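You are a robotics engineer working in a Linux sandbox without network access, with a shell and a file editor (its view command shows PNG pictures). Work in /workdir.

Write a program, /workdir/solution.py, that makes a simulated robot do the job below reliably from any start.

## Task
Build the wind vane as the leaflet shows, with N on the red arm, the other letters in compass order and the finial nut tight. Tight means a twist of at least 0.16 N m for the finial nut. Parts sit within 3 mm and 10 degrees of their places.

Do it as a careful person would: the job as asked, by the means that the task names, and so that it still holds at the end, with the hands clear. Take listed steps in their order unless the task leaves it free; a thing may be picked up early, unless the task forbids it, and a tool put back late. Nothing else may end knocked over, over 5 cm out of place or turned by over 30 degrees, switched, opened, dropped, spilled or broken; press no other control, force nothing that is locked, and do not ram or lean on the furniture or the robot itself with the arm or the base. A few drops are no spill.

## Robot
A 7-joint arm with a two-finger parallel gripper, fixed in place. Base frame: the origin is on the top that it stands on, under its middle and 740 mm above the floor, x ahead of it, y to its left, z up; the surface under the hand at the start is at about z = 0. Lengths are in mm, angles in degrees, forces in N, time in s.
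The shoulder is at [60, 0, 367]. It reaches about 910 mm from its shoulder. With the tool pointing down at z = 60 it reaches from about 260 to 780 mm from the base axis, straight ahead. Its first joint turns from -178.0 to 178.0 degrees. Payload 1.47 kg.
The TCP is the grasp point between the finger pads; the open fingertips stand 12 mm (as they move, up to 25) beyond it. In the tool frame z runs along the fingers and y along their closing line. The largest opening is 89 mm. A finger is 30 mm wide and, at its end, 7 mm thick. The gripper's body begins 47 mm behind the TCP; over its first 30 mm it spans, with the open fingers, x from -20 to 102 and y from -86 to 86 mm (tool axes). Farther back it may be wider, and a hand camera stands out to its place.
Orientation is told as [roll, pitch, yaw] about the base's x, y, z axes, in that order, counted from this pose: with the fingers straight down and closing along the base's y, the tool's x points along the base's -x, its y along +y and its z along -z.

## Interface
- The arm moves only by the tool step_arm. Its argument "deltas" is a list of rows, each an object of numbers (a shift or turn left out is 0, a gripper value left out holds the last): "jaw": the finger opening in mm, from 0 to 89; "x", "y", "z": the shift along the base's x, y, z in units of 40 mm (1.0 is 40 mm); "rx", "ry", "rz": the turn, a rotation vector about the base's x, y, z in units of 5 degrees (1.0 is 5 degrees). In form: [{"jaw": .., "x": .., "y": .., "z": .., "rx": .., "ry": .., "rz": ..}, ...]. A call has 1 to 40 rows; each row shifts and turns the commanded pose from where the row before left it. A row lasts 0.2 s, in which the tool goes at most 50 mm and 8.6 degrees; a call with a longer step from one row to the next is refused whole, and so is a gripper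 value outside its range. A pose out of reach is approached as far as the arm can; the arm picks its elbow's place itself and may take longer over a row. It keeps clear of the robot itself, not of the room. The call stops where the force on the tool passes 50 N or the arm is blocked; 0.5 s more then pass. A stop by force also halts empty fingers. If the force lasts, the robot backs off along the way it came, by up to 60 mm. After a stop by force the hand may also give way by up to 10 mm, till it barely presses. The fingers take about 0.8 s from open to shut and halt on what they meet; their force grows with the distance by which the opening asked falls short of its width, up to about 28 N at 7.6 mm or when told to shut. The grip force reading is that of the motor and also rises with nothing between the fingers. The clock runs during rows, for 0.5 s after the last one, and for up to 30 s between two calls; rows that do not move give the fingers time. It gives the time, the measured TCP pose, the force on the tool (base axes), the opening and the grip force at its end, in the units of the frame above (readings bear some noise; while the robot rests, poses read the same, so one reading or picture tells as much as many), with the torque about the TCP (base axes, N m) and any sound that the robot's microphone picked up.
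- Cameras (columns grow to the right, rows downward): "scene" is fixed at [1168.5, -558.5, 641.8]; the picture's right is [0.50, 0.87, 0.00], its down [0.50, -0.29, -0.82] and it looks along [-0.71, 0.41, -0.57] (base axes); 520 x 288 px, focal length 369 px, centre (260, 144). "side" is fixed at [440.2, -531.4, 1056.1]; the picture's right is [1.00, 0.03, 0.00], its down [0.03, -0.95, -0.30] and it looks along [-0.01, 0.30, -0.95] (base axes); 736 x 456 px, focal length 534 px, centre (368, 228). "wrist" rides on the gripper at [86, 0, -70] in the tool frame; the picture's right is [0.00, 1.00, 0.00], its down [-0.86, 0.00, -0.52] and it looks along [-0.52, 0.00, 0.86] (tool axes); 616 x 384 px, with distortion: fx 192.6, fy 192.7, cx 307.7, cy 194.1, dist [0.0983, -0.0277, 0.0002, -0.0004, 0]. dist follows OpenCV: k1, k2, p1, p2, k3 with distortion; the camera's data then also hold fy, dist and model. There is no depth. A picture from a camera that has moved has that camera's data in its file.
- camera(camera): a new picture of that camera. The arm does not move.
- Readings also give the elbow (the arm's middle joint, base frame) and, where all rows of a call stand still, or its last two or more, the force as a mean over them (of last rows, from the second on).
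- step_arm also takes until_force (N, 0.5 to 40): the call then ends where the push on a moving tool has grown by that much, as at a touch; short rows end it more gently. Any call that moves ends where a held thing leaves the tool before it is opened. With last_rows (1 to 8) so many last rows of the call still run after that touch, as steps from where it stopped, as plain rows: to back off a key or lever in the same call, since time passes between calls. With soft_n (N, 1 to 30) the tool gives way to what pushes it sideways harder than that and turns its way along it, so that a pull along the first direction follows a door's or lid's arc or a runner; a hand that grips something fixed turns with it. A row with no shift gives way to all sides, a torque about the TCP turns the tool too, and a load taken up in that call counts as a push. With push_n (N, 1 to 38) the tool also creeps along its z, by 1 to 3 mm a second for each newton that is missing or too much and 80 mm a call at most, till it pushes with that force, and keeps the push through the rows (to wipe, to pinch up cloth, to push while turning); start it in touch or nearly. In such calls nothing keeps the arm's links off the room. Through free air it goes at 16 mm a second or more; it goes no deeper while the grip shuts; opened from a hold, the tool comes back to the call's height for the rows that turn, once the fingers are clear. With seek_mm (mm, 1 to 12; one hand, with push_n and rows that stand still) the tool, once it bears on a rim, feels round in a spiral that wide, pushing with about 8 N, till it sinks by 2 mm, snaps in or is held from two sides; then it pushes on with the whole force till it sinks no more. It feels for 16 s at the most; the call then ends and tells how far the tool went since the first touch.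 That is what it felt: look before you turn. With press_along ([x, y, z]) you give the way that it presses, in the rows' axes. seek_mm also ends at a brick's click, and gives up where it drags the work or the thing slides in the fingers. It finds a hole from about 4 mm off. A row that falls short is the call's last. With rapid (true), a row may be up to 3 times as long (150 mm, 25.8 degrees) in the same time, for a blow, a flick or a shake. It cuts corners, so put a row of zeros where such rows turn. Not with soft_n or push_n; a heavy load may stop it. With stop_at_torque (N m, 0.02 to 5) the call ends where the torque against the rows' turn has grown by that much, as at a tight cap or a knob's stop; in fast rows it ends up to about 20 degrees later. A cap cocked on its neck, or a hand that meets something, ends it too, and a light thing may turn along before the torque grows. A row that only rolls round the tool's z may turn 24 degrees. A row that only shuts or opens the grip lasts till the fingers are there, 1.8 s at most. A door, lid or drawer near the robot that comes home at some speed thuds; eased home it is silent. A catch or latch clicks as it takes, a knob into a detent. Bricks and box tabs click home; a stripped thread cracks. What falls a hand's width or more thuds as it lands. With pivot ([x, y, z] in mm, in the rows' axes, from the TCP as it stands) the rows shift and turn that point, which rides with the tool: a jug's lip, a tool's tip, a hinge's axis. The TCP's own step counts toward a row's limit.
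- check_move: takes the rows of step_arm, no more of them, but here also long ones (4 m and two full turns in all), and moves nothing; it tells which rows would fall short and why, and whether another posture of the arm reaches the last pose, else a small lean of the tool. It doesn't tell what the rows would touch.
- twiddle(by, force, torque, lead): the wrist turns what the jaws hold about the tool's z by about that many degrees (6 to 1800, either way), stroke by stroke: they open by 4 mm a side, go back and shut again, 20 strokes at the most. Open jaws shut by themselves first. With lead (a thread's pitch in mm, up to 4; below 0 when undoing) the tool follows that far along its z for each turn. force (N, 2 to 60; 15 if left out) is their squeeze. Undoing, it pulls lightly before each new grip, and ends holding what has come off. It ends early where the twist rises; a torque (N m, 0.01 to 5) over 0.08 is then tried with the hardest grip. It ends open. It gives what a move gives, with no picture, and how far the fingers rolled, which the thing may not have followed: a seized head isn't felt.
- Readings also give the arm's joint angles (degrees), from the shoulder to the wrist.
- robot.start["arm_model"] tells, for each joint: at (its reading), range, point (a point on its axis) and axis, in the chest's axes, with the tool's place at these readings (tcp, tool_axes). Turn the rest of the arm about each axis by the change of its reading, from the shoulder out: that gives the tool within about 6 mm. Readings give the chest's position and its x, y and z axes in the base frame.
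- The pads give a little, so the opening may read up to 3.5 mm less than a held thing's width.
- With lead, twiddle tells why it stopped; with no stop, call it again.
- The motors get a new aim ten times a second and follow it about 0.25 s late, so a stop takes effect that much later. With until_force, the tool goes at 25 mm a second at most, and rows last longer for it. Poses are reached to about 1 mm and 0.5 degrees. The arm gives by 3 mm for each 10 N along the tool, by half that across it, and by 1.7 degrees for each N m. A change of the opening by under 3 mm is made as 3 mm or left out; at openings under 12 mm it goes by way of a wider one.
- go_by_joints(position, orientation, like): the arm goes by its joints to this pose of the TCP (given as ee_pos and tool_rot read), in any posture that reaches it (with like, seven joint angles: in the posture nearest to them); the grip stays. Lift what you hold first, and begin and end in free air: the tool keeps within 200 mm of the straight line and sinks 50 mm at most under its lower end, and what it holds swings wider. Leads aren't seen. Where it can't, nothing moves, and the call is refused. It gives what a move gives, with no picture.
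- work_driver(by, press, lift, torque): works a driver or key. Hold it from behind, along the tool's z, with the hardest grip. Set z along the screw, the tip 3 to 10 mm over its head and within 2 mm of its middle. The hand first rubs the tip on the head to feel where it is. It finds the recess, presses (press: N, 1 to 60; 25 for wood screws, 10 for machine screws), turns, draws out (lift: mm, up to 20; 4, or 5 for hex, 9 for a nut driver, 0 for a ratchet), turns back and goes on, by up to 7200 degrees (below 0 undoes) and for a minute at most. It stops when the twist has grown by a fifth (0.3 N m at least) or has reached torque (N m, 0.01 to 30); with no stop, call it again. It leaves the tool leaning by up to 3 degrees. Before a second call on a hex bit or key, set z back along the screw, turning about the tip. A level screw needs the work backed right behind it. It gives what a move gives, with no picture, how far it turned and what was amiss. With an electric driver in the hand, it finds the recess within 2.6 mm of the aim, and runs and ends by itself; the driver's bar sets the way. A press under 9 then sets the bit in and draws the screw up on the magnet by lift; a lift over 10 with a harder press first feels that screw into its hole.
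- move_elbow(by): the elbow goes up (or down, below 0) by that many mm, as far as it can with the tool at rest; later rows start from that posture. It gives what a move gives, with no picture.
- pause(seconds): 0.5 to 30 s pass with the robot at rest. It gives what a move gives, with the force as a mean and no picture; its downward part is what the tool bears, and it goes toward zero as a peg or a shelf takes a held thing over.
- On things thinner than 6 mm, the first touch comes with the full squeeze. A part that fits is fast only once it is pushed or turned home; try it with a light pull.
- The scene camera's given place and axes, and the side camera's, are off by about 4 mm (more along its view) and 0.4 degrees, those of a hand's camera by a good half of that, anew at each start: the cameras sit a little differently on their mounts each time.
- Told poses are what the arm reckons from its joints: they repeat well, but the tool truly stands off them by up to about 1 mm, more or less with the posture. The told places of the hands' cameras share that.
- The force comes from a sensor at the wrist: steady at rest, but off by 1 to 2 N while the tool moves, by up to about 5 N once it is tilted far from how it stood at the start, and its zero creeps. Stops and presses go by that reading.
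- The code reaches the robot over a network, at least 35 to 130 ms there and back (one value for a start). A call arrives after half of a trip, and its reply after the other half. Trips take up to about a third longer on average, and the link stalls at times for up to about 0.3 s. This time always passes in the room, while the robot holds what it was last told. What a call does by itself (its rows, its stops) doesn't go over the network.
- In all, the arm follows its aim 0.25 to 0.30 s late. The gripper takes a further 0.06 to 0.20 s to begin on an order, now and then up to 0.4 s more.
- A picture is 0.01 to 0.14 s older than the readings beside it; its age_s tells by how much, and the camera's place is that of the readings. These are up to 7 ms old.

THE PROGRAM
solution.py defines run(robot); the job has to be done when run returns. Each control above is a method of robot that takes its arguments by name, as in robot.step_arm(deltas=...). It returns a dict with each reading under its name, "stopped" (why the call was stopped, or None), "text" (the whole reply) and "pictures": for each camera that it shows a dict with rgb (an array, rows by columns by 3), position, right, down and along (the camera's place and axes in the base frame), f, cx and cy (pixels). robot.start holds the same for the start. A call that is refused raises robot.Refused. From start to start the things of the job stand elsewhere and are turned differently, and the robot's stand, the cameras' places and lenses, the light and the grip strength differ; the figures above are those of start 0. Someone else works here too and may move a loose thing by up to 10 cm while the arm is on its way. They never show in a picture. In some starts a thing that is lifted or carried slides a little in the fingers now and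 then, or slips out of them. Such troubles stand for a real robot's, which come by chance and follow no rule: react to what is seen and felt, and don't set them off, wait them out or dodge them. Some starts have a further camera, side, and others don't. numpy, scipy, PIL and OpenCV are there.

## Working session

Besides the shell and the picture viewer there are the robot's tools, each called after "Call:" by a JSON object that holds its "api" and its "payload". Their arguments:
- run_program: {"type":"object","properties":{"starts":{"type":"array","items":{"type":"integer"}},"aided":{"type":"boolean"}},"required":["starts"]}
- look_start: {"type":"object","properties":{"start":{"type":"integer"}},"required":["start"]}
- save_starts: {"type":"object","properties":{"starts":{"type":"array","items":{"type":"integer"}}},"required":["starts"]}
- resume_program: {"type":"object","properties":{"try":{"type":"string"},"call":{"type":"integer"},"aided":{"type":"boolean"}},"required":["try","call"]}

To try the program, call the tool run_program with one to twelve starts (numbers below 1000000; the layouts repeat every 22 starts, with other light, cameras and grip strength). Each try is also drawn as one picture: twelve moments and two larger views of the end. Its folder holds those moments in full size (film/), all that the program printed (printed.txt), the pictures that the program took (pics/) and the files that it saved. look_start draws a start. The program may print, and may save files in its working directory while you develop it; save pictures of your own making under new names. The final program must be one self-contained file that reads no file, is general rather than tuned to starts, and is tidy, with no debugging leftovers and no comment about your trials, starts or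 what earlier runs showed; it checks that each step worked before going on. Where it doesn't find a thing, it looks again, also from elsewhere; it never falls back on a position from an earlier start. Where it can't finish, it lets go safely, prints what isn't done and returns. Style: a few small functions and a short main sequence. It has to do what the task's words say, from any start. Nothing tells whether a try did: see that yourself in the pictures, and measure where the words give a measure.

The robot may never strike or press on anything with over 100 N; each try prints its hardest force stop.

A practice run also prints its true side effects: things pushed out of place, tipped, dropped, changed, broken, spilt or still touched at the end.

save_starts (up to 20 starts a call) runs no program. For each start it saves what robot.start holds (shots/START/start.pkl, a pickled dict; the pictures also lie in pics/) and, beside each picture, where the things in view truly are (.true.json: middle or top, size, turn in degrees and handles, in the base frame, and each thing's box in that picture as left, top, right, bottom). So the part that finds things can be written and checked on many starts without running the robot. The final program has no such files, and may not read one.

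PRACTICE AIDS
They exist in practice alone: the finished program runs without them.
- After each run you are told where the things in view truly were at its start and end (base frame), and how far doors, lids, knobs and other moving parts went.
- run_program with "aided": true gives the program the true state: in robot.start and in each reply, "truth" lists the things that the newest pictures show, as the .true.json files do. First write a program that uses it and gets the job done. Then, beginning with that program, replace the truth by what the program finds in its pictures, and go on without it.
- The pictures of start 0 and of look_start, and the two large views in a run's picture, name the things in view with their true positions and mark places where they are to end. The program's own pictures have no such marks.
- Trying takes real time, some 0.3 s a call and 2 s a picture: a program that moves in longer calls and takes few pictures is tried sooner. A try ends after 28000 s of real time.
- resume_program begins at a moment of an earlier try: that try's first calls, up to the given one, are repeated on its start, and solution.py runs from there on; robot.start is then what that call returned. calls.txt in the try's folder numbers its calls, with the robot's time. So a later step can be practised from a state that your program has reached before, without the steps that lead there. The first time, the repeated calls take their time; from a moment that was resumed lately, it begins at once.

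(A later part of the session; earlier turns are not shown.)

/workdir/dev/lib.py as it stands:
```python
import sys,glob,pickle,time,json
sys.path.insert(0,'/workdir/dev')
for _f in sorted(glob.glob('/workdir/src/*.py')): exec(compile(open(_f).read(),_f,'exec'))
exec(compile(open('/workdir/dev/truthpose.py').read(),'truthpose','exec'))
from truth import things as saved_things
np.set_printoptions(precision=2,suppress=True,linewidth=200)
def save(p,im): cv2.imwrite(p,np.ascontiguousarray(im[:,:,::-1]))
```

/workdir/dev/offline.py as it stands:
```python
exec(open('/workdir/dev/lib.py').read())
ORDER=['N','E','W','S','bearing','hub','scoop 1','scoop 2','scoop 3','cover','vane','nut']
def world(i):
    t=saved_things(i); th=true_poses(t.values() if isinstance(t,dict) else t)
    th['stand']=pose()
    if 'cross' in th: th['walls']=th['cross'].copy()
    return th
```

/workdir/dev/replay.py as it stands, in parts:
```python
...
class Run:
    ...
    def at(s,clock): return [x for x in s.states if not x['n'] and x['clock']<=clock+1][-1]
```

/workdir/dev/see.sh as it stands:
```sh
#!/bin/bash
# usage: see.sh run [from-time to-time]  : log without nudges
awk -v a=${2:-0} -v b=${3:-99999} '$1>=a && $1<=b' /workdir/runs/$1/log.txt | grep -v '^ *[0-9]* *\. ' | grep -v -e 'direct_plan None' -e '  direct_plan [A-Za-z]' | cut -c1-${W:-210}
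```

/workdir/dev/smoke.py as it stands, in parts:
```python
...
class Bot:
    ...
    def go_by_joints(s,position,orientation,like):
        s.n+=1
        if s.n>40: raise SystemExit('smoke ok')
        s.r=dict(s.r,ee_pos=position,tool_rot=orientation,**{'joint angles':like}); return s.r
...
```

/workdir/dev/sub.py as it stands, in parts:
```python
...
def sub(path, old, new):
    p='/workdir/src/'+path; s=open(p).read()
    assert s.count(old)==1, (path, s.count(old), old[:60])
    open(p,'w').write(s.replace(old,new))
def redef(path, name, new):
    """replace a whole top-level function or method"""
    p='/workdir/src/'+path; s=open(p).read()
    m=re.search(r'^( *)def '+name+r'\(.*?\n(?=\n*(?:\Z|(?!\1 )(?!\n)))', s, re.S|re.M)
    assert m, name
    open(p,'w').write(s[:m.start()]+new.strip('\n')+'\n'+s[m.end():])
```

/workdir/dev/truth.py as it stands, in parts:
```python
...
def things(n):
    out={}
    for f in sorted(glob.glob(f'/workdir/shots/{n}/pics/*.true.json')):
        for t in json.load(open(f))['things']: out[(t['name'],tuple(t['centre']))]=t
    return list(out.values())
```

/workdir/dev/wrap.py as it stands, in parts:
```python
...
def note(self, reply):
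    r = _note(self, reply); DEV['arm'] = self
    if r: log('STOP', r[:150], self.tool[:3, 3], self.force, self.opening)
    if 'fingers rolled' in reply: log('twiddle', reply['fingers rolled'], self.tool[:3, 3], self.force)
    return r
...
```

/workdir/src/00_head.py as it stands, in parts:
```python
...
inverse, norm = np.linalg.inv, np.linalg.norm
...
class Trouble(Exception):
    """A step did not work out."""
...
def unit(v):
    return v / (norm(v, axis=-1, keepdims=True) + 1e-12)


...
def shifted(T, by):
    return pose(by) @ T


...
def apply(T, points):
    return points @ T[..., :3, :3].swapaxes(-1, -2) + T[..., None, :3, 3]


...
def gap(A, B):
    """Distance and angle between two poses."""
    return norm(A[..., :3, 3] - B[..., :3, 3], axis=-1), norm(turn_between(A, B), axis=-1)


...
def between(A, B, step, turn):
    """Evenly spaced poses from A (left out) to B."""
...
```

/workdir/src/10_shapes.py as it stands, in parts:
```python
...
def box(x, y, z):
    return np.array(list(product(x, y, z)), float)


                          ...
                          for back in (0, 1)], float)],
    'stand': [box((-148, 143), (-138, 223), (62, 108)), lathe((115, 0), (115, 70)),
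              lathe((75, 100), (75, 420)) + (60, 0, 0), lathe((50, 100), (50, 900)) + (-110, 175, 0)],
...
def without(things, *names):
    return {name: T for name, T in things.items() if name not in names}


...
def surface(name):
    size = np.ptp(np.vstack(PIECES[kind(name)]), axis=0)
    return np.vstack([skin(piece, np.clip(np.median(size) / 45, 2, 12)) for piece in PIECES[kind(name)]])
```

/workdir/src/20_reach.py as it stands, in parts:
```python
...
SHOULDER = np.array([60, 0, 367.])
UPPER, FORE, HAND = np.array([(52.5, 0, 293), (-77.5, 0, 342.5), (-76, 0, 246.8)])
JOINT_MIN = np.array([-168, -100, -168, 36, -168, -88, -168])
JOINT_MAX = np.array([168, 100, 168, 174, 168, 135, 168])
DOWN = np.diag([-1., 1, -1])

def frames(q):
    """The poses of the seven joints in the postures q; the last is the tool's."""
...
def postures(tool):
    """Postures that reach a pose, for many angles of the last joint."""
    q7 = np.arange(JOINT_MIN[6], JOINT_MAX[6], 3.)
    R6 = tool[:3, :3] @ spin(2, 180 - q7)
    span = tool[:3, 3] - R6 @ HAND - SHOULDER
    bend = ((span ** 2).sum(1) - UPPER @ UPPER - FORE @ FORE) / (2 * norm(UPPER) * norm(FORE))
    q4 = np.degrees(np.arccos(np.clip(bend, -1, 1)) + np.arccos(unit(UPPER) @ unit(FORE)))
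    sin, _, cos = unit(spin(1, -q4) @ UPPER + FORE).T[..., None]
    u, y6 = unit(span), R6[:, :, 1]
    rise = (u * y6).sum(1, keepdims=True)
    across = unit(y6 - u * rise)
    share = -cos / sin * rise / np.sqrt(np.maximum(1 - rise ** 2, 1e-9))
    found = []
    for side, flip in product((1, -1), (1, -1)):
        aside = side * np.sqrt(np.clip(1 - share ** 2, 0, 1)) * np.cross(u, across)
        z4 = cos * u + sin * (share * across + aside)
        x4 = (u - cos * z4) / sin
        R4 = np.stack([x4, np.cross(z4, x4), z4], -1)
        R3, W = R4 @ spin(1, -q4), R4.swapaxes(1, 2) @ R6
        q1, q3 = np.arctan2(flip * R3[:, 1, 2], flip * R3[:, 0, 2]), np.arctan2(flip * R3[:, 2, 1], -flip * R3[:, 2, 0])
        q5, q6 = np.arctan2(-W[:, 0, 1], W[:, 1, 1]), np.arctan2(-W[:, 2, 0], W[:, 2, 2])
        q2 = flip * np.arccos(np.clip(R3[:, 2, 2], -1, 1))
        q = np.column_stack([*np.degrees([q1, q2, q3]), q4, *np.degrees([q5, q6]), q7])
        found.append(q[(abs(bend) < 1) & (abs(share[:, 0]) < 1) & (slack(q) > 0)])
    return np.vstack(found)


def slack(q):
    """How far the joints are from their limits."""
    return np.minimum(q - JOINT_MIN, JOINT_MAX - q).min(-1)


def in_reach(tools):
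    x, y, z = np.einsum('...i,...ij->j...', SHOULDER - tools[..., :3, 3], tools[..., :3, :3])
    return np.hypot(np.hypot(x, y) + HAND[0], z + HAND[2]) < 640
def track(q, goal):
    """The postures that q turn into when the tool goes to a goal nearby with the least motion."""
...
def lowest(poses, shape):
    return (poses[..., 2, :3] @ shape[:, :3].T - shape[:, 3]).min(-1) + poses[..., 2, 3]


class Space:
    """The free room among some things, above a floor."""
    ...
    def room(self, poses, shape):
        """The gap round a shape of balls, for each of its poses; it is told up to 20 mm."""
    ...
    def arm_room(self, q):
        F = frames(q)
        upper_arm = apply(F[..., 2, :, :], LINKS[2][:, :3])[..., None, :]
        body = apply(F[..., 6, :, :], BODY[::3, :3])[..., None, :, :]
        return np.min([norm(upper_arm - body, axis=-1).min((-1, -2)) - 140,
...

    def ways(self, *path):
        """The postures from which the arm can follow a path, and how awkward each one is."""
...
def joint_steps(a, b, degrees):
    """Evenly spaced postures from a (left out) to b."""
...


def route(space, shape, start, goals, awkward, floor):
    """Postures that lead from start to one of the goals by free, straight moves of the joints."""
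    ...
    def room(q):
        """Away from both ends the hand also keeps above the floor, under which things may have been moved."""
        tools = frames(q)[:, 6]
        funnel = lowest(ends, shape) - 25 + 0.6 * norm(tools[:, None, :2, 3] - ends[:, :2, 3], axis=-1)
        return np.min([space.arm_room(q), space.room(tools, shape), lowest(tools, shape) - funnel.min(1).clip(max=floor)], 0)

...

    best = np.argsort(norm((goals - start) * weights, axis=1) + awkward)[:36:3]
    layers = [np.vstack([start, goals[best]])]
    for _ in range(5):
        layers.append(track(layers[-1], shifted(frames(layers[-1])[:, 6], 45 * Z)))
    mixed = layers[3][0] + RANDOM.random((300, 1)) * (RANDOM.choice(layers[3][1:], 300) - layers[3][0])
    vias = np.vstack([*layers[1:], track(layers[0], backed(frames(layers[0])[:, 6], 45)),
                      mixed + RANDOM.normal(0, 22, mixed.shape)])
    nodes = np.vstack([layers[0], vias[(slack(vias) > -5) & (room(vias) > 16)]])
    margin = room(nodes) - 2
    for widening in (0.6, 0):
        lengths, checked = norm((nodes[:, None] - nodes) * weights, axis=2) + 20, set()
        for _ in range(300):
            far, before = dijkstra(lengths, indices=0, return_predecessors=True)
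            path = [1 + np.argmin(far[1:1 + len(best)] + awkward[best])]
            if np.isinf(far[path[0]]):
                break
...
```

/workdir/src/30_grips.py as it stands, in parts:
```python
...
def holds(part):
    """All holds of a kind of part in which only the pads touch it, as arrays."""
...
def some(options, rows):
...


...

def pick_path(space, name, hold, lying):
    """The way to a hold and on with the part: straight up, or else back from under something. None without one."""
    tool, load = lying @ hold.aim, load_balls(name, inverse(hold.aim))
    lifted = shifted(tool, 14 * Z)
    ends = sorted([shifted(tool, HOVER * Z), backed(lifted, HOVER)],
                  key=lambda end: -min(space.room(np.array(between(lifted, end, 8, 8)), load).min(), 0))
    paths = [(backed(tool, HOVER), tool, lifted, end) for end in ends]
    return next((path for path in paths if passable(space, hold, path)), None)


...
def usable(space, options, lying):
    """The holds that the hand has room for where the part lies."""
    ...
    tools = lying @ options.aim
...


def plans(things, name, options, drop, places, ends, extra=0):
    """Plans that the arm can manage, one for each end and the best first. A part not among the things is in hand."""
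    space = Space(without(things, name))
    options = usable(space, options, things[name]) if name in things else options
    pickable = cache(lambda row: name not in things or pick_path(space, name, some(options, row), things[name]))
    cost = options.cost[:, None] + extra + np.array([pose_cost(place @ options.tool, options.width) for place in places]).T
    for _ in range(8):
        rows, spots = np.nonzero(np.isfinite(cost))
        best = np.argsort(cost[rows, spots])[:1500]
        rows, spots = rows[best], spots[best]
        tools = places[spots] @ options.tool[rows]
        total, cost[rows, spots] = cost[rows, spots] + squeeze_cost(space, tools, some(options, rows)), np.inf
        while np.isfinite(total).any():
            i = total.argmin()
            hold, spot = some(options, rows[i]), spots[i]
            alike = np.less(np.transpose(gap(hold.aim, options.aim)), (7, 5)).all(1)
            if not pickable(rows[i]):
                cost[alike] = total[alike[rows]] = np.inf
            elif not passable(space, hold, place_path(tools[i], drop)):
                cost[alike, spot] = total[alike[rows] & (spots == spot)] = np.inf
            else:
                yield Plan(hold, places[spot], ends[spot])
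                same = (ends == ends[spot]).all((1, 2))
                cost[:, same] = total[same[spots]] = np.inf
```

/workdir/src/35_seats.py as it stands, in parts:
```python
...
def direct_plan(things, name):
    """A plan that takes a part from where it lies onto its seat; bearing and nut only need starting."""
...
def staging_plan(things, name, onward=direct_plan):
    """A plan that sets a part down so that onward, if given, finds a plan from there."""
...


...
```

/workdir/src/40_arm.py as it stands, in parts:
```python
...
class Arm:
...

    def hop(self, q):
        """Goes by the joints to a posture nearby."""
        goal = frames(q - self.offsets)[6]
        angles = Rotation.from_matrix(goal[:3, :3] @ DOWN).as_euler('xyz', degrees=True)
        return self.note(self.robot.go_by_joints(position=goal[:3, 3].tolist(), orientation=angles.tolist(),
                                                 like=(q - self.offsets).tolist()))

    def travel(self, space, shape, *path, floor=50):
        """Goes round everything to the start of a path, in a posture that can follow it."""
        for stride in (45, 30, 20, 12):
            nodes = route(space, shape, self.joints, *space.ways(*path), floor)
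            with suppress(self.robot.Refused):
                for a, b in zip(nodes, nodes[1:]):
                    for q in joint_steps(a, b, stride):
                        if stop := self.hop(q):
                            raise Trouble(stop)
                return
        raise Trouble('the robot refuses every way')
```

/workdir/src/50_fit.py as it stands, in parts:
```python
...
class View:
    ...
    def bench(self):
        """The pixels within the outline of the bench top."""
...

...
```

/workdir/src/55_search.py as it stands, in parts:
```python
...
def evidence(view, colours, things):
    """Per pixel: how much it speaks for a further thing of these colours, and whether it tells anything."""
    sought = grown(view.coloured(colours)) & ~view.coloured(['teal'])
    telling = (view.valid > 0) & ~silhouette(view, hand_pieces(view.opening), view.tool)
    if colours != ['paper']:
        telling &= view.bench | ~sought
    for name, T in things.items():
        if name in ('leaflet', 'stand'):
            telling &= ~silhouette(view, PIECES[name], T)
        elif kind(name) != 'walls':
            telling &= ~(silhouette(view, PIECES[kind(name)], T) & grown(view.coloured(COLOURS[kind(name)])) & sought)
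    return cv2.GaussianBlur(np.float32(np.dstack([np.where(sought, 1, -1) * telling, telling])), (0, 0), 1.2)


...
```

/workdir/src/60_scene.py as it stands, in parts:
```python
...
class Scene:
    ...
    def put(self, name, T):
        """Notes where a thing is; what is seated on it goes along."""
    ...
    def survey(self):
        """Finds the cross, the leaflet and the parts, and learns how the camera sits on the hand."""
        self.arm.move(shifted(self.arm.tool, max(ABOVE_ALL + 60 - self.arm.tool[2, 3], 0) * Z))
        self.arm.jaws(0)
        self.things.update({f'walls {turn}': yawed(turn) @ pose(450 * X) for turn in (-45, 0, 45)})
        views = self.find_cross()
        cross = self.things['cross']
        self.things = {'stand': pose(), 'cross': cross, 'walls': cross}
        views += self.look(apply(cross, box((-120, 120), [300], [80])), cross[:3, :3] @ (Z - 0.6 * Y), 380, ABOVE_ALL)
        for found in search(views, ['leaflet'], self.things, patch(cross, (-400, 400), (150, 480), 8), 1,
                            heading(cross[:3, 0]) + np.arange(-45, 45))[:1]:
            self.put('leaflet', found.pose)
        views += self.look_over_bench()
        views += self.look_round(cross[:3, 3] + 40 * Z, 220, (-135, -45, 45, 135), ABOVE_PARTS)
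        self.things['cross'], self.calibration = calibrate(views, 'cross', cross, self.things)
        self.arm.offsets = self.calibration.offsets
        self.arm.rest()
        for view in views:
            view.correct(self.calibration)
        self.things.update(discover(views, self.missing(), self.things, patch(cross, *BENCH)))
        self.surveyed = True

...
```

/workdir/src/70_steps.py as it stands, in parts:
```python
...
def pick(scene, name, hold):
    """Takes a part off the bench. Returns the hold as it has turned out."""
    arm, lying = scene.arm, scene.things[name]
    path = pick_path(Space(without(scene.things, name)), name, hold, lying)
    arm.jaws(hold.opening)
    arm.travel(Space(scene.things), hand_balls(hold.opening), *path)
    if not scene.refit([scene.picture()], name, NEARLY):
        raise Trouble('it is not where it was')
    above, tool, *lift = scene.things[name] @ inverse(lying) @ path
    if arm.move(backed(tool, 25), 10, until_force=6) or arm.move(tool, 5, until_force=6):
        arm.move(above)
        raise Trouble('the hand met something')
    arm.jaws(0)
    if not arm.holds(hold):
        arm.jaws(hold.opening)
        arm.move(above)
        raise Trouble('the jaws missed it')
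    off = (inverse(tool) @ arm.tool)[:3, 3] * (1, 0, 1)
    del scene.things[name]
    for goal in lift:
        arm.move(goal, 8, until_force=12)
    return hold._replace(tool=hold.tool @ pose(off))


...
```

```bash
cd /workdir; cat >> /tmp/t.py <<'E'
print('=====')
LO=np.array([-175,-116,-175,-3,-175,-95,-175]); HI=np.array([175,118,175,181,175,178,175])
out=[]
for k,(s,i,q0,q,q1,dt,stop) in enumerate(U):
    qt=q0[None]; G=frames(q)[6]
    for g in between(frames(q0)[6],G,20,5): qt=track(qt,g)
    qt=qt[0]; miss=gap(frames(qt)[6],G)[0]
    out.append((norm(qt-q),norm(q1-q),np.minimum(qt-LO,HI-qt).min(),miss))
    if (dev[k]<0 or norm(q1-q)>norm(qt-q)+15): print(s,i,'dt %.0f real %.0f slack %.0f miss %.1f'%out[-1],'REF' if dev[k]<0 else '',q0,q,qt,q1)
E
OMP_NUM_THREADS=1 python /tmp/t.py | sed -n '/=====/,$p' | cut -c1-230
```

```text
=====
4 33 dt 23 real 332 slack -6 miss 0.0  [-142.  -36.   71.  129. -144.   30. -163.] [-146.  -69.   49.  120. -152.  -27. -166.] [-150.  -74.   45.  122. -136.  -30. -181.] [  -8.  -44.  -25.  143. -103.   88.   96.]
4 34 dt 34 real 90 slack 43 miss 0.0 REF [  -8.  -44.  -25.  143. -103.   88.   96.] [ -43.  -58.  -12.  135. -117.   45.   30.] [ -19.  -65.  -18.  138. -122.   63.   19.] [  -8.  -44.  -25.  143. -103.   88.   96.]
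4 42 dt 31 real 52 slack 34 miss 0.0  [  14.   24.  -65.  113. -113.   59.  106.] [   2.   61.  -85.  101. -133.   45.  115.] [  -2.   43.  -70.  103. -141.   57.  103.] [ -10.   32.  -57.  105. -146.   63.   95.]
4 80 dt 11 real 315 slack 1 miss 0.0  [ 92. -21. -99. 150. -12. -81. 153.] [ 135.  -45. -107.  143.  -27.  -91.  127.] [ 138.  -39. -112.  143.  -26.  -94.  133.] [ 51. -20. -35. 154. 163.  80. -17.]
4 83 dt 68 real 316 slack 24 miss 0.0  [106. -36. -82. 146.  37. -34.  79.] [ 135.  -45. -107.  143.  -27.  -91.  127.] [128. -89. -87. 149. -32. -71.  85.] [ 51. -20. -35. 154. 164.  80. -17.]
4 86 dt 68 real 315 slack 24 miss 0.0  [106. -36. -82. 147.  37. -33.  79.] [ 135.  -45. -107.  143.  -27.  -91.  127.] [128. -89. -87. 149. -32. -71.  85.] [ 52. -20. -36. 154. 164.  80. -17.]
4 90 dt 19 real 65 slack 8 miss 0.0  [ 76. -10. -59. 156.  15. -33.  22.] [ 75.  -4. -49. 173. -26. -73.  13.] [ 88.  -6. -62. 173. -25. -72.  10.] [112. -32. -79. 176. -11. -65. -18.]
4 100 dt 27 real 78 slack 41 miss 0.0 REF [ 72.  46. -62.  81. -30.   2.  61.] [ 58.  65. -45.  36. -54.  48.  38.] [ 62.  69. -62.  38. -35.  44.  34.] [ 72.  46. -62.  81. -30.   2.  61.]
4 102 dt 13 real 283 slack 10 miss 0.0  [ 80.  18. -53. 122. -35. -43.  73.] [ 82. -12. -36. 165. -38. -86.  82.] [ 91. -14. -45. 165. -39. -85.  80.] [ 54. -52.  -2. 167. 142.  55. -73.]
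4 116 dt 47 real 77 slack 20 miss 0.0  [120. -84. -15. 156. 115. -32. -20.] [ 158. -102.  -14.  164.   92.  -56.  -22.] [129. -93. -18. 161. 111. -28. -33.] [119. -88. -21. 157. 132. -19. -55.]
4 137 dt 54 real 81 slack 42 miss 0.4  [ 22.  69. -90.  52.  86.  25.  86.] [ 27.  55. -53.  72.  79. -32.  85.] [ 37.  76. -87.  80.  86. -10. 109.] [ -6.  46.   9.  65.  56. -55.  63.]
4 138 dt 41 real 345 slack -5 miss 0.0  [ -6.  46.   9.  65.  56. -55.  63.] [ 31.  41. -16.  92.  72. -89.  84.] [  10.   41.   13.   90.   58. -100.   77.] [-93. -37. 100. 118. -93.  66. -95.]
4 140 dt 191 real 243 slack 28 miss 0.0  [-49. -10.  60. 109. -40.  15. -34.] [ -9.  16.  22. 100.  16. -37.  25.] [-146.  -16.  147.  102.    4.  -35.   52.] [  67.   21.  -72.   85.  172.   13. -106.]
4 143 dt 35 real 345 slack 18 miss 0.0  [ 41.  33. -31.  90. 101. -56.  24.] [ 31.  41. -16.  92.  72. -89.  84.] [ 48.  47. -40.  93.  85. -77.  87.] [-93. -37. 100. 118. -93.  66. -94.]
4 160 dt 23 real 41 slack -7 miss 0.0  [-166.  -31.  148.   84.   47.   18. -168.] [-166.   10.  111.  119.   26.   77. -170.] [-182.    6.  125.  118.   30.   79. -173.] [-148.   33.  103.  120.    5.   71. -152.]
4 185 dt 13 real 175 slack 21 miss 0.0  [-117.   15.  113.  151.  -48.  -49. -124.] [-94.  59. 119. 161. -82. -20. -78.] [-98.  51. 121. 160. -83. -28. -74.] [ -0. -23.  10. 156. -74. -75. -59.]
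4 188 dt 9 real 71 slack 9 miss 0.0 REF [ -46.   60.   86.  166. -100.  -19.  -43.] [ -70.  103.  124.  171. -117.    9.  -32.] [ -68.  107.  123.  172. -113.   13.  -38.] [ -46.   60.   86.  166. -100.  -19.  -43.]
4 195 dt 30 real 48 slack 21 miss 0.0 REF [-117.  -49.   78.  110.  -25.   34. -157.] [-125.  -92.   69.  111.  -25.   22. -168.] [-122.  -81.   74.  109.  -47.   29. -154.] [-117.  -49.   78.  110.  -25.   34. -157.]
4 202 dt 38 real 144 slack 14 miss 0.0  [ -68.   55.  110.  156.   86.   47. -138.] [ -72.   95.  117.  169.   46.   47. -131.] [ -83.   74.  124.  167.   64.   66. -144.] [-148.   36.  174.  164.   87.  123. -156.]
4 221 dt 23 real 90 slack 25 miss 0.0  [-24.  78. 106.  74.  47. -72. -33.] [-42.  88. 138.  70.  31. -75. -23.] [-49.  81. 124.  72.  42. -70. -12.] [-58.  51.  85.  79.  70. -46.  13.]
4 222 dt 58 real 81 slack 53 miss 0.0  [-58.  51.  85.  79.  70. -46.  13.] [-59.  75. 128.  73.  42. -62.   1.] [-72.  50.  96.  80.  60. -42.  29.] [-73.  39.  83.  83.  64. -33.  42.]
4 242 dt 40 real 274 slack -21 miss 0.0  [-65.  41.  57. 115.  58. -87. 169.] [-49.  61.  92. 135.   6. -84. 169.] [-46.  36.  76. 136.  10. -81. 196.] [  -3.  -13.   16.  138. -166.   50.   50.]
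4 245 dt 17 real 277 slack 10 miss 0.0  [-34.  38.  68. 136. -52. -38. 128.] [-49.  61.  92. 135.   6. -84. 169.] [-48.  72.  97. 135.   3. -85. 157.] [   2.  -13.   11.  138. -167.   50.   49.]
4 290 dt 8 real 61 slack 8 miss 0.0 REF [-119.   20.  121.  128. -125.  -70.   90.] [-111.   51.  135.  173. -106.  -63.   94.] [-115.   48.  138.  173. -104.  -68.   92.] [-119.   20.  121.  128. -125.  -70.   90.]
4 292 dt 27 real 376 slack 8 miss 0.0  [ -78.   56.  114.  134. -125.  -34.  115.] [ -34.   98.  109.  139. -135.    7.  149.] [ -31.  110.  109.  143. -124.   16.  129.] [ 53. -34.  -4. 151. 123.  63. -35.]
11 2 dt 32 real 61 slack 17 miss 0.0 REF [  44.  -24.  -22.  148.   30.  -30. -145.] [  41.  -25.  -37.  161.   44.  -84. -156.] [  18.  -21.  -17.  162.   45.  -78. -148.] [  44.  -24.  -22.  148.   30.  -30. -145.]
11 42 dt 39 real 136 slack 12 miss 0.0  [ -78.  -53.   92.  127.  127.  -13. -108.] [ -93.  -94.   74.  121.  154.    1. -144.] [ -95. -104.   74.  126.  133.    7. -114.] [-90. -50.  95. 134.  60. -46. -74.]
11 43 dt 30 real 147 slack 51 miss 0.0  [-90. -50.  95. 134.  60. -46. -74.] [ -92.  -72.   85.  128.  107.  -22. -109.] [ -90.  -55.   91.  130.   91.  -38. -101.] [ -18.   13.   39.  126.   63.  -92. -118.]
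11 98 dt 63 real 204 slack 11 miss 0.0  [115. -89. -50.  43. 119. -44. -13.] [ 121. -103.  -19.   37.  138.  -39.   12.] [ 133. -105.   19.   43.   93.  -49.   26.] [  93.  -46. -125.   88.  122.   59.  130.]
11 112 dt 7 real 226 slack 12 miss 0.0  [ 152.  -63. -108.   96. -162.  -44.   81.] [ 163.  -95.  -80.  105. -146.  -18.   81.] [ 163.  -94.  -81.  105. -141.  -18.   76.] [ 38.  30.   0. 108. -57. -89.  59.]
11 124 dt 5 real 202 slack 21 miss 0.0  [ 106.   58. -115.  134.  -82.  -17.   51.] [  90.   98. -124.  138.  -73.  -18.   53.] [  91.   97. -123.  139.  -70.  -17.   49.] [  32.  -16.  -10.  142. -120.   78.   39.]
11 186 dt 23 real 245 slack 30 miss 0.0  [  75.   34. -157.  133. -138.  -73.   99.] [  67.   69. -148.  120. -119.  -61.   90.] [  78.   61. -145.  118. -132.  -52.  100.] [ 21. -52. -14. 141. -73.  70.  15.]
11 190 dt 25 real 131 slack 24 miss 0.0  [  48.   64. -107.  116.  -92.  -19.   63.] [  58.  103. -139.  107. -100.  -49.   81.] [  66.   94. -129.  105. -114.  -39.   87.] [ 103.   44. -110.  126.  -77.   28.   17.]
11 193 dt 33 real 80 slack 13 miss 0.0 REF [ 98.  25. -86. 137. -50. -32.  48.] [ 99.   4. -57. 154.  -4. -82.  60.] [119.  12. -80. 154.  -4. -82.  68.] [ 98.  25. -86. 137. -50. -32.  48.]
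11 224 dt 17 real 74 slack -6 miss 0.0 REF [  19.   75. -110.   51. -145.  -65.  -29.] [  60.   95. -144.   45. -170.  -92.  -57.] [  63.   93. -132.   45. -181.  -92.  -51.] [  19.   75. -110.   51. -145.  -65.  -29.]
11 261 dt 43 real 146 slack 24 miss 0.0  [  16.   92. -129.   65.   67.   62.   -2.] [  20.  102. -167.   77.   60.  118.  -23.] [  39.   94. -142.   79.   39.  103.  -12.] [ 64.  44. -91.  80. -23.  95.  30.]
11 264 dt 2 real 51 slack 43 miss 0.0  [  66.   28. -102.   77.  -22.  115.   44.] [ 64.  50. -73.  61. -36. 135.   5.] [ 64.  51. -74.  61. -35. 135.   4.] [ 48.  37. -34.  57. -55. 147.  18.]
11 306 dt 57 real 172 slack 44 miss 0.0  [-47.  54. 121. 134.  49. -24. -96.] [ -46.   74.  122.  130.   49.  -19. -171.] [ -51.   69.  114.  134.   10.  -16. -131.] [ -35.  -27.   52.  129.  127.   71. -175.]
11 309 dt 85 real 171 slack -42 miss 0.0  [ -41.   42.   97.  130.   73.   10. -172.] [ -46.   74.  122.  130.   49.  -19. -171.] [ -58.   53.  118.  119.  111.    5. -217.] [ -34.  -27.   51.  128.  126.   71. -175.]
2 10 dt 33 real 336 slack -5 miss 0.0  [ 111.  -58.  -56.  142. -145.  -49. -122.] [ 136.  -80.  -61.  134. -155.  -91.  -91.] [ 125.  -61.  -68.  136. -149. -100. -112.] [ 68. -36. -47. 136.  30. 144.  38.]
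2 49 dt 47 real 360 slack 31 miss 0.0  [ -91.   14.   81.  132. -111.  -56. -106.] [ -73.   54.   93.  149. -102.  -27. -110.] [ -75.   21.   91.  150.  -86.  -57. -114.] [ 71. -45. -37. 158.  92.  35.  91.]
2 51 dt 71 real 91 slack 22 miss 0.0 REF [ 41. -10.  -2. 160.  46.  26.  40.] [  9.  24.  34. 162.  -0.  18. -12.] [ 50.  19.   4. 159.  41.  24. -41.] [ 41. -10.  -2. 160.  46.  26.  40.]
2 60 dt 13 real 55 slack 10 miss 0.0 REF [-55.  79.  99. 128. -74.  25.  25.] [-63.  88. 118. 172. -99.  27.  29.] [-67.  80. 120. 171. -99.  18.  31.] [-55.  79.  99. 128. -74.  25.  25.]
2 65 dt 57 real 76 slack 4 miss 0.0 REF [-64.  72.  96. 142. -28.  -1. 126.] [-89.  75.  96. 169. -87. -32. 129.] [-90. 103.  94. 177. -62.  -6.  97.] [-64.  72.  96. 142. -28.  -1. 126.]
2 68 dt 0 real 69 slack 45 miss 0.0  [-77. -10.  96. 138.  -3. -27. 102.] [-83. -52.  95. 136.   8. -41.  93.] [-83. -52.  95. 136.   8. -41.  92.] [-86. -81.  76. 134. -24. -45. 143.]
2 69 dt 58 real 271 slack -7 miss 0.0  [-86. -81.  76. 134. -24. -45. 143.] [-88. -94.  94. 134.  18. -54.  83.] [ -91. -123.   75.  136.   -0.  -50.  125.] [ -14.   12.   43.  134. -163.   68.  162.]
2 73 dt 3 real 132 slack 9 miss 0.0  [-86. -49.  82. 140. -37.  -0.  79.] [-105.  -83.   49.  172.    4.   -8.  122.] [-105.  -83.   48.  172.    1.   -8.  123.] [-79. -38.  49. 158.  81. -52.  41.]
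2 105 dt 19 real 172 slack 10 miss 0.0  [-123.  -56.   87.  140.  135.  -34. -105.] [-113.  -99.   71.  153.  147.   12. -115.] [-115. -106.   73.  155.  139.   17. -100.] [-62. -15.  39. 161.  53. -75. -65.]
2 108 dt 67 real 66 slack 20 miss 0.0 REF [-52. -41.  34. 160.  90. -57. -83.] [-82. -70.  53. 156. 119. -22. -99.] [-49. -43.  36. 161.  91. -57. -80.] [-52. -41.  34. 160.  90. -57. -83.]
2 138 dt 4 real 315 slack 8 miss 0.0  [-90.  63. 124. 107. 158. -76.  84.] [-63.  98. 113. 116. 165. -71.  65.] [-63.  96. 111. 115. 167. -70.  63.] [ 25.  -8. -39. 135.  53. 112. 169.]
2 142 dt 3 real 315 slack 12 miss 0.0  [-40.  71.  75. 121. 135. -25.  94.] [-63.  98. 113. 116. 165. -71.  65.] [-62.  99. 114. 116. 163. -71.  67.] [ 26.  -8. -40. 135.  53. 112. 169.]
2 154 dt 70 real 172 slack 55 miss 0.0  [ 52.  40.  -8.  71.  88. -37. -17.] [ 53.  62. -10.  33.  86. -13. -56.] [ 50.  56.  -6.  52.  38. -18.  -9.] [ 59.  58. -46.  58. -17. -18.  75.]
2 155 dt 84 real 104 slack 55 miss 0.0  [ 59.  58. -46.  58. -17. -18.  75.] [ 56.  60. -28.  46.  35. -16.  10.] [ 60.  61. -54.  52. -10. -16.  75.] [ 60.  63. -62.  50. -19. -16.  92.]
2 167 dt 26 real 60 slack 34 miss 0.0 REF [ 56.  53. -89. 127. 142. -66. -58.] [ 83.  95. -97. 138. 154. -45. -41.] [ 84.  84. -91. 140. 140. -51. -25.] [ 56.  53. -89. 127. 142. -66. -58.]
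2 168 dt 14 real 343 slack 9 miss 0.0  [ 56.  53. -89. 127. 142. -66. -58.] [ 80.  68. -74.  93. 122. -91. -54.] [ 81.  75. -81.  91. 129. -86. -59.] [103.  37. -68. 117. -73. 116. 132.]
2 196 dt 14 real 35 slack -4 miss 0.1  [-138.   13.  105.  105.  166.   -4.   91.] [-172.   -2.  110.  116.  165.   -8.   49.] [-179.   -2.  115.  115.  172.   -8.   41.] [-158.   -3.   98.  118.  145.   -7.   71.]
2 202 dt 37 real 90 slack 8 miss 0.0 REF [-87. -35.  74. 128. 148. -90.  50.] [-113.  -11.   97.  166.  113.  -74.   -8.] [-91.   3.  75. 168. 108. -87.  -3.] [-87. -35.  74. 128. 148. -90.  50.]
2 206 dt 37 real 50 slack 22 miss 0.0 REF [-97. -67.  78. 145. 154. -40. 140.] [-87. -97.  82. 146. 171. -12. 117.] [-86. -94.  89. 149. 148. -12. 145.] [-97. -67.  78. 145. 154. -40. 140.]
2 216 dt 27 real 315 slack 32 miss 0.0  [-89. -27.  76. 108. 130. -86. 100.] [-96.  -8. 102. 139.  78. -78.  49.] [-89. -25.  91. 140.  84. -63.  52.] [ -33.  -35.   28.  150.  -99.   58. -150.]
2 219 dt 94 real 90 slack 9 miss 0.0 REF [-79.  -4.  93. 163. -17. -26. -51.] [-103.   10.  127.  170.   25.  -69.   -3.] [-48. -18.  64. 172.  12. -62.  24.] [-79.  -4.  93. 163. -17. -26. -51.]
2 242 dt 6 real 63 slack 4 miss 0.0 REF [ -81.    7.  137.  132.   67.  -35. -152.] [ -86.    7.  149.  151.   85.  -90. -145.] [ -82.    8.  145.  151.   85.  -91. -145.] [ -81.    7.  137.  132.   67.  -35. -152.]
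2 243 dt 29 real 61 slack 16 miss 0.0 REF [ -81.    7.  137.  132.   67.  -35. -152.] [-114.   -6.  150.  141.   61.  -82. -157.] [ -94.   -8.  129.  142.   62.  -79. -155.] [ -81.    7.  137.  132.   67.  -35. -152.]
2 244 dt 17 real 316 slack 6 miss 0.0  [ -81.    7.  137.  132.   67.  -35. -152.] [-123.  -25.  102.  135.   76.  -82. -141.] [-130.  -17.  111.  135.   72.  -89. -144.] [ -41.  -29.   26.  148. -110.   85.   18.]
2 288 dt 3 real 213 slack 8 miss 0.0  [-161.  -96.   69.   86.  -53.  -26. -102.] [-166. -102.   36.  113.  -30.  -75. -147.] [-167. -103.   34.  112.  -29.  -76. -145.] [-128.   16.  112.  114. -146.   28. -161.]
2 291 dt 53 real 213 slack -4 miss 0.0  [-152.  -60.   62.  113.  -71.  -39. -152.] [-166. -102.   36.  113.  -30.  -75. -147.] [-144.  -80.   59.  117.  -36.  -60. -179.] [-128.   16.  112.  114. -146.   27. -160.]
2 313 dt 49 real 55 slack 1 miss 0.0 REF [-128.  -21.   35.  157.  -84.  -86. -125.] [ -92.   -5.    1.  165.  -73.  -91. -134.] [-127.   -6.   36.  164.  -71.  -94. -132.] [-128.  -21.   35.  157.  -84.  -86. -125.]
2 328 dt 28 real 50 slack 16 miss 0.0  [-136.   38.  156.  166.  -79.  -54. -160.] [-150.   43.  168.  152.  -99.  -93. -134.] [-130.   47.  156.  152. -105.  -79. -131.] [-115.   53.  148.  150. -111.  -68. -126.]
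7 18 dt 17 real 42 slack 12 miss 0.0 REF [  76.  -26.  -41.  133.   86.  -72. -145.] [  68.    4.  -27.  132.   85.  -84. -122.] [  80.    5.  -39.  132.   86.  -83. -122.] [  76.  -26.  -41.  133.   86.  -72. -145.]
7 24 dt 42 real 222 slack 49 miss 0.0  [ 121.  -55. -120.   41.   94.  -44.  -84.] [119. -80. -80.  41. 107.  -4. -65.] [ 118.  -67. -110.   48.  122.    9.  -49.] [-27.  48. -14.  59. 151.  35.  -9.]
7 48 dt 3 real 19 slack 2 miss 0.0  [ 152.  -29. -150.   76.  139.  -36. -105.] [ 132.   -2. -170.   99.  111.  -72. -112.] [ 134.   -2. -173.   99.  111.  -71. -112.] [ 119.   -3. -157.   99.  111.  -72. -111.]
7 65 dt 43 real 68 slack 13 miss 0.0  [ 105.  -63.  -76.  100.   75.  -76. -162.] [ 126. -100.  -34.  114.   72.  -77. -169.] [ 106.  -82.  -50.  116.   87.  -52. -162.] [  96.  -69.  -56.  116.   99.  -37. -164.]
7 104 dt 19 real 50 slack 15 miss 0.0 REF [-131.    3.   60.  117. -137.  -65.    6.] [-111.   15.   47.  152. -149.  -82.   16.] [-122.   20.   60.  152. -151.  -80.   21.] [-131.    3.   60.  117. -137.  -65.    6.]
7 113 dt 34 real 74 slack 10 miss 0.0 REF [-87. -67.  65. 143. -31. -79. 105.] [-94. -52.  59. 171. -13. -84. 168.] [-76. -35.  52. 171.  -8. -80. 147.] [-87. -67.  65. 143. -31. -79. 105.]
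7 156 dt 32 real 389 slack 5 miss 0.0  [ -82.   51.   61.  122. -161.  -85.   27.] [ -89.   74.   81.  125. -160.  -83.   41.] [ -84.   56.   68.  127. -150.  -90.   23.] [  32.  -34.  -79.  139.   25.   94. -142.]
7 163 dt 25 real 62 slack 40 miss 0.0 REF [ -50.   -5.   42.  129. -100.  -45.  -23.] [ -82.  -49.   24.  130. -113.  -65.  -25.] [ -65.  -44.   18.  128. -124.  -55.  -16.] [ -50.   -5.   42.  129. -100.  -45.  -23.]
7 222 dt 2 real 418 slack 2 miss 0.0  [160. -60. -84.  88. 141. -79. 130.] [173. -98. -58.  65. 163. -69.  95.] [173. -99. -57.  65. 162. -69.  96.] [ -43.   59.   86.  110.   49.   66. -128.]
7 239 dt 30 real 75 slack 8 miss 0.0 REF [-109.   40.  116.  144. -160.  -33.  -57.] [-148.   21.  105.  135. -160.  -92.  -54.] [-138.   39.  106.  133. -166.  -87.  -35.] [-109.   40.  116.  144. -160.  -33.  -57.]
7 274 dt 38 real 346 slack 21 miss 0.0  [-138.  -84.   59.   43. -115.  -60. -100.] [-138. -101.   23.   44. -102.  -57. -122.] [-132.  -95.   47.   40. -129.  -50. -114.] [ -14.   45.   59.   96. -137.   90.  116.]
```

```bash
cd /workdir; cat dev/layouts.py dev/drops.py; cat dev/sub.py; git status 2>&1 | head -2; cp -r src /tmp/src_028
```

```text
exec(open('/workdir/dev/offline.py').read())
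for i in range(int(sys.argv[1]),22,2):
    th=world(i); out=[]; t=time.time()
    if 'cross' not in th: print(i,'no cross'); continue
    for name in ORDER:
        if name not in th: out.append(name+':absent'); continue
        p=direct_plan(th,name)
        if p is None:
            t1=time.time(); p=staging_plan(th,name)
            out.append(f'{name}:'+(f'STAGE(w{p.hold.width:.0f} c{p.hold.cost:.0f} lean{lean(th[name]@p.hold.aim):.0f} skew{gap(p.hold.aim,p.hold.tool)[1]:.0f} up{p.place[2,:3].round(1)}' if p else 'NONE(')+f' r{norm(th[name][:2,3]):.0f} {time.time()-t1:.0f}s)')
        elif p.hold.cost>75: out.append(f'{name}:(w{p.hold.width:.0f} c{p.hold.cost:.0f} lean{lean(th[name]@p.hold.aim):.0f}/{lean(p.place@p.hold.aim):.0f})')
        s=seats(th,name); th[name]=s[np.argmin(gap(s,p.place)[0])] if p else s[0]
    print(i,f'{time.time()-t:.0f}s',*out,flush=True)
exec(open('/workdir/dev/offline.py').read())
def solve(th,name):
    out=[]; t=time.time()
    for k in range(5):
        if p:=direct_plan(th,name): return out+['direct w%.0f %.0f/%.0f'%(p.hold.width,lean(th[name]@p.hold.aim),lean(p.place@p.hold.tool)),'%.0fs'%(time.time()-t)]
        for on in (direct_plan,staging_plan,None):
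            if p:=staging_plan(th,name,on): break
        else: return out+['NONE','%.0fs'%(time.time()-t)]
        out.append('%s w%.0f c%.0f %.0f/%.0f up%s'%(on and on.__name__[:3],p.hold.width,p.hold.cost,lean(th[name]@p.hold.aim),lean(p.place@p.hold.tool),p.place[2,:3].round(1)))
        th[name]=p.end
        if not on and k>0: return out+['STUCK','%.0fs'%(time.time()-t)]
    return out+['LONG']
def classes(part):
    out=[]
    for T in rests(part)[:len(rests(part))//(2 if part=='scoop' else 1)]:
        u=T[2,:3] if part not in('bearing','cover','nut','hub') else T[2,2:3]
        if all(norm(u-v)>.3 for v,_ in out): out.append((u,T))
    return [T for _,T in out]
if __name__=='__main__':
  rng=np.random.default_rng(int(sys.argv[1]))
  for name in sys.argv[2:]:
    name=name.replace('_',' ')
    for T in [T for T in classes(kind(name)) if T[2,2]<.9 and (T[2,2]>-.95 or name=="cover")]*2:
        i=int(rng.choice([0,1,3,5,6,7,8,9,10,13])); th=world(i)
        if 'cross' not in th: th=world(18)
        for n in ORDER[:ORDER.index(name)]: th[n]=seats(th,n)[0]
        del th[name]
        while True:
            U=th['cross']@pose((rng.uniform(-300,300),rng.uniform(-170,170),0),spin(2,rng.uniform(0,360)))@T
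            if Space(th,-99).tree.query(apply(U,surface(name)))[0].min()>25 and 300<norm(U[:2,3])<700: break
        th[name]=U
        print(name,i,T[2,:3].round(1),'r%.0f'%norm(U[:2,3]),solve(th,name),flush=True)
import re
def sub(path, old, new):
    p='/workdir/src/'+path; s=open(p).read()
    assert s.count(old)==1, (path, s.count(old), old[:60])
    open(p,'w').write(s.replace(old,new))
def redef(path, name, new):
    """replace a whole top-level function or method"""
    p='/workdir/src/'+path; s=open(p).read()
    m=re.search(r'^( *)def '+name+r'\(.*?\n(?=\n*(?:\Z|(?!\1 )(?!\n)))', s, re.S|re.M)
    assert m, name
    open(p,'w').write(s[:m.start()]+new.strip('\n')+'\n'+s[m.end():])
bash: line 433: git: command not found
```

```bash
cd /workdir; cat > /tmp/e.py <<'E'
exec(open('/workdir/dev/sub.py').read())
sub('20_reach.py',"JOINT_MIN = np.array([-168, -100, -168, 36, -168, -88, -168])\nJOINT_MAX = np.array([168, 100, 168, 174, 168, 135, 168])",
"JOINT_MIN = np.array([-166, -100, -166, 36, -166, -5, -166])\nJOINT_MAX = np.array([166, 100, 166, 170, 166, 135, 166])")
redef('20_reach.py','slack','''
def slack(q):
    """How far a posture is within those that the robot takes as asked: elbow up, wrist not flipped, joints off their limits."""
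    elbow, wrist = np.moveaxis(frames(q)[..., 3:5, :3, 3] - SHOULDER, -2, 0)
    swivel = np.degrees(np.arccos((unit(np.cross(wrist, elbow)) * unit(np.cross(wrist, Z))).sum(-1)))
    return np.minimum(np.minimum(q - JOINT_MIN, JOINT_MAX - q).min(-1), MOST_SWIVEL - swivel)
''')
sub('20_reach.py',"DOWN = np.diag([-1., 1, -1])","DOWN, MOST_SWIVEL = np.diag([-1., 1, -1]), 60")
sub('20_reach.py',"found.append(q[(abs(bend) < 1) & (abs(share[:, 0]) < 1) & (slack(q) > 0)])\n    return np.vstack(found)","found.append(q[(abs(bend) < 1) & (abs(share[:, 0]) < 1)])\n    found = np.vstack(found)\n    return found[slack(found) > 0]")
E
python /tmp/e.py; export OMP_NUM_THREADS=1; (timeout 550 python dev/layouts.py 0 > /tmp/l0.txt 2>&1 &); timeout 550 python dev/layouts.py 1 > /tmp/l1.txt 2>&1; sleep 20; cat /tmp/l0.txt /tmp/l1.txt | cut -c1-330
```

```text
0 24s scoop 3:STAGE(w14 c6 lean4 skew0 up[ 0. -1.  0.] r732 2s) nut:STAGE(w28 c19 lean20 skew0 up[0. 0. 1.] r813 2s)
2 11s S:STAGE(w30 c51 lean40 skew0 up[0. 0. 1.] r895 2s) scoop 3:STAGE(w14 c6 lean4 skew0 up[ 0. -1.  0.] r459 1s)
4 8s
6 10s E:STAGE(w5 c17 lean30 skew0 up[0. 0. 1.] r193 2s)
8 9s scoop 2:STAGE(w36 c25 lean30 skew0 up[ 0. -1.  0.] r810 1s) scoop 3:STAGE(w14 c17 lean14 skew0 up[ 0. -1.  0.] r788 1s)
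10 9s scoop 3:STAGE(w14 c6 lean4 skew0 up[ 0. -1.  0.] r737 1s) nut:STAGE(w28 c19 lean20 skew0 up[0. 0. 1.] r825 1s)
12 6s
14 7s N:STAGE(w5 c85 lean50 skew18 up[0. 0. 1.] r893 1s)
16 8s scoop 2:STAGE(w36 c179 lean60 skew0 up[ 0.9 -0.4  0. ] r833 1s) scoop 3:STAGE(w14 c16 lean14 skew0 up[ 0. -1.  0.] r783 1s)
18 9s scoop 1:STAGE(w14 c6 lean4 skew0 up[ 0. -1.  0.] r685 2s) scoop 2:STAGE(w14 c6 lean4 skew0 up[ 0. -1.  0.] r773 1s)
20 7s
1 21s scoop 2:STAGE(w14 c7 lean6 skew0 up[ 0. -1.  0.] r313 3s)
3 14s scoop 2:STAGE(w14 c6 lean4 skew0 up[ 0. -1.  0.] r309 3s) scoop 3:STAGE(w14 c6 lean4 skew0 up[ 0. -1.  0.] r637 2s) nut:STAGE(w28 c14 lean0 skew0 up[0. 0. 1.] r238 2s)
5 9s scoop 3:STAGE(w14 c6 lean4 skew0 up[ 0. -1.  0.] r712 1s)
7 7s
9 9s scoop 2:STAGE(w14 c16 lean4 skew0 up[ 0. -1.  0.] r378 2s)
11 10s scoop 1:STAGE(w14 c49 lean60 skew0 up[-0.9 -0.4  0. ] r701 1s) scoop 2:STAGE(w36 c72 lean10 skew0 up[ 0. -1.  0.] r301 2s)
13 7s nut:STAGE(w28 c30 lean40 skew0 up[0. 0. 1.] r180 1s)
15 11s scoop 3:STAGE(w14 c6 lean4 skew0 up[ 0. -1.  0.] r312 4s)
17 11s scoop 3:STAGE(w14 c6 lean4 skew0 up[ 0. -1.  0.] r738 1s)
19 no cross
21 10s scoop 3:STAGE(w36 c20 lean20 skew0 up[ 0. -1.  0.] r793 1s) nut:STAGE(w28 c24 lean30 skew0 up[0. 0. 1.] r845 1s)
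```

```bash
cd /workdir; W=170 dev/see.sh 028_start11 1000 1060 | grep -v -e '-> look' -e search | head -30; cat > /tmp/t.py <<'E'
exec(open('/workdir/dev/replay.py').read())
R=Run('028_start2'); st=R.at(730); th=st['things']; print(st['name'], th['bearing'].round(2))
n=[x for x in R.states if x['n'] and x['clock']>730][3]; th=n['things']; print(n['clock'],th['bearing'].round(2))
for up in (0,.5,1,1.5):
    t={**th,'bearing':shifted(th['bearing'],up*Z)}
    print(up,len(usable(Space(without(t,'bearing')),holds('bearing'),t['bearing']).cost), bool(direct_plan(t,'bearing')), bool(staging_plan(t,'bearing')))
E
OMP_NUM_THREADS=1 python /tmp/t.py
```

```text
 1005     fit cross [89, 90] share 0.53 moved [-0.1 -0.3  0.2] [0.  0.  0.2] err[ 0.3  0.3 -0.1][-0.  0.  0.]
 1005     spin hub [-0.3  0.1  0.1] err[ 0.4  0.3 -0.7][1. 1.] yaw on cross -122
 1005     fit scoop 2 [89, 90] share 0.66 moved [ 0.2 -0.6 -2.3] [4.6 2.4 0.6] err[ 0.8  0.8 -0.3][4. 2. 1.]
 1005  advance scoop 3
 1005   inspect scoop 3
 1022    fit cover [91, 92, 93] share 0.70 moved [0.8 0.5 1.5] [0.1 0.2 0.1] err[0.4 1.1 1. ]0.0
 1022   -> direct_plan Plan(Hold(w36 c12 skew0) lean 20 at [347.   56.   67.2] up [-0.  0.  1.]) 2s
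 1022   pick scoop 3 Hold(w36 c12 skew0)
 1028    fit scoop 3 [94] share 0.67 moved [-0.2  0.5 -0.7] [ 0.2  1.2 -0.3] err[ 1.5  1.2 -0.5][-0.  1.  1.]
 1032    shut 35.5 F [ 0.4 -0.3 -0.2] lean 20
 1036   -> pick Hold(w36 c12 skew0) 0s
 1036   slide_on scoop 3 Plan(Hold(w36 c12 skew0) lean 20 at [347.   56.   67.2] up [-0.  0.  1.])
 1036    carry scoop 3 Plan(Hold(w36 c12 skew0) lean 20 at [347.   56.   67.2] up [-0.  0.  1.]) 21.5
 1036      !! route no free way for the arm
 1036     !! travel no free way for the arm
 1036    !! carry no free way for the arm
 1036   !! slide_on no free way for the arm
 1036   let_go scoop 3 Hold(w36 c12 skew0)
 1052    parking_plan scoop 3 Hold(w36 c12 skew0)
 1052    -> parking_plan Plan(Hold(w36 c12 skew0) lean 25 at [440.6 246.    5.4] up [ 0.  -0.7  0.7]) 0s
 1052    set_down scoop 3 Plan(Hold(w36 c12 skew0) lean 25 at [440.6 246.    5.4] up [ 0.  -0.7  0.7])
 1052     carry scoop 3 Plan(Hold(w36 c12 skew0) lean 25 at [440.6 246.    5.4] up [ 0.  -0.7  0.7]) 20
 1058     INHAND scoop 3 95 lean 25 camup -0.4 nominal err[ 0.6  0.6 -1.5][ 22. -39.   2.] used err[ 1.   0.7 -1.1][ 23. -42.   1.] w 35.5
 1060     lower 10
bearing [[  -0.91   -0.41   -0.01  690.78]
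 [   0.41   -0.91    0.01 -446.21]
 [  -0.01    0.01    1.     -1.27]
 [   0.      0.      0.      1.  ]]
747.7 [[  -0.91   -0.41   -0.01  690.78]
 [   0.41   -0.91    0.01 -446.21]
 [  -0.01    0.01    1.     -1.27]
 [   0.      0.      0.      1.  ]]
0 0 False False
0.5 0 False False
1 45 True True
1.5 48 True True
```

```bash
cd /workdir; cat > /tmp/e.py <<'E'
exec(open('/workdir/dev/sub.py').read())
# route: postures in between must be ones that the robot takes as asked
sub('20_reach.py',"""        return np.min([space.arm_room(q), space.room(tools, shape), lowest(tools, shape) - funnel.min(1).clip(max=floor)], 0)""",
"""        return np.min([space.arm_room(q), space.room(tools, shape), slack(q) + 17,
                       lowest(tools, shape) - funnel.min(1).clip(max=floor)], 0)""")
sub('20_reach.py',"vias[(slack(vias) > -5) & (room(vias) > 16)]","vias[room(vias) > 16]")
redef('40_arm.py','hop','''
    def hop(self, q):
        """Goes by the joints to a posture nearby, and tells whether the robot took that posture."""
        goal = frames(q - self.offsets)[6]
        angles = Rotation.from_matrix(goal[:3, :3] @ DOWN).as_euler('xyz', degrees=True)
        if stop := self.note(self.robot.go_by_joints(position=goal[:3, 3].tolist(), orientation=angles.tolist(),
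                                                     like=(q - self.offsets).tolist())):
            raise Trouble(stop)
        return abs(self.joints - q).max() < 15
''')
redef('40_arm.py','travel','''
    def travel(self, space, shape, *path, floor=50):
        """Goes round everything to the start of a path, in a posture that can follow it."""
        for stride in (45, 35, 25, 20, 15, 10):
            nodes = route(space, shape, self.joints, *space.ways(*path), floor)
            with suppress(self.robot.Refused):
                if all(self.hop(q) for a, b in zip(nodes, nodes[1:]) for q in joint_steps(a, b, stride)):
                    return
        raise Trouble('the robot refuses every way')
''')
# easel
sub('10_shapes.py',"    'stand': [box","    'easel': [np.vstack([box((-218, 218), (-97, 104), [0]), box((-218, 218), (54, 64), [268])])],\n    'stand': [box")
sub('55_search.py',"if name in ('leaflet', 'stand'):","if name in ('easel', 'stand'):")
sub('60_scene.py',"self.put('leaflet', found.pose)","self.put('easel', found.pose)")
# parts that seem to reach into the bench
sub('30_grips.py','''def pick_path(space''','''def on_top(name, T):
    """A part's pose for planning: raised where it seems to reach into the bench."""
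    return shifted(T, max(-0.6 - apply(T, surface(name))[:, 2].min(), 0) * Z)


def pick_path(space''')
sub('30_grips.py',"""    space = Space(without(things, name))
    options = usable(space, options, things[name]) if name in things else options
    pickable = cache(lambda row: name not in things or pick_path(space, name, some(options, row), things[name]))
""","""    space, lying = Space(without(things, name)), on_top(name, things[name]) if name in things else None
    options = options if lying is None else usable(space, options, lying)
    pickable = cache(lambda row: lying is None or pick_path(space, name, some(options, row), lying))
""")
sub('70_steps.py',"arm, lying = scene.arm, scene.things[name]\n    path = pick_path","arm, lying = scene.arm, on_top(name, scene.things[name])\n    path = pick_path")
E
python /tmp/e.py; grep -n "leaflet" src/*.py dev/offline.py dev/wrap.py dev/truthpose.py| cut -c1-170; cat dev/offline.py
```

```text
src/00_head.py:1:"""Builds the wind vane of the leaflet.
src/10_shapes.py:76:    'leaflet': [np.array([(x, y + back, z) for x in (-210, 210) for y, z in ((-97, 1), (54, 265))
src/35_seats.py:19:    """The poses in which a part may end, as the leaflet shows it."""
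src/55_search.py:24:    'vane': ['copper'], 'nut': ['gold'], 'cross': ['black', 'grey', 'red'], 'leaflet': ['paper']}
src/55_search.py:143:    radius, heights = bounds(names[0])[1], (60, 130, 200) if names == ['leaflet'] else (8, 20)
src/60_scene.py:85:        """Finds the cross, the leaflet and the parts, and learns how the camera sits on the hand."""
src/60_scene.py:93:        for found in search(views, ['leaflet'], self.things, patch(cross, (-400, 400), (150, 480), 8), 1,
dev/truthpose.py:1:TRUE_NAMES = {'north letter':'N','east letter':'E','south letter':'S','west letter':'W','ball bearing':'bearing','cup hub':'hub','wind scoop':'scoop','
dev/truthpose.py:8:        if n == 'leaflet': mid = np.array([0, 0, 133.])
exec(open('/workdir/dev/lib.py').read())
ORDER=['N','E','W','S','bearing','hub','scoop 1','scoop 2','scoop 3','cover','vane','nut']
def world(i):
    t=saved_things(i); th=true_poses(t.values() if isinstance(t,dict) else t)
    th['stand']=pose()
    if 'cross' in th: th['walls']=th['cross'].copy()
    return th
```

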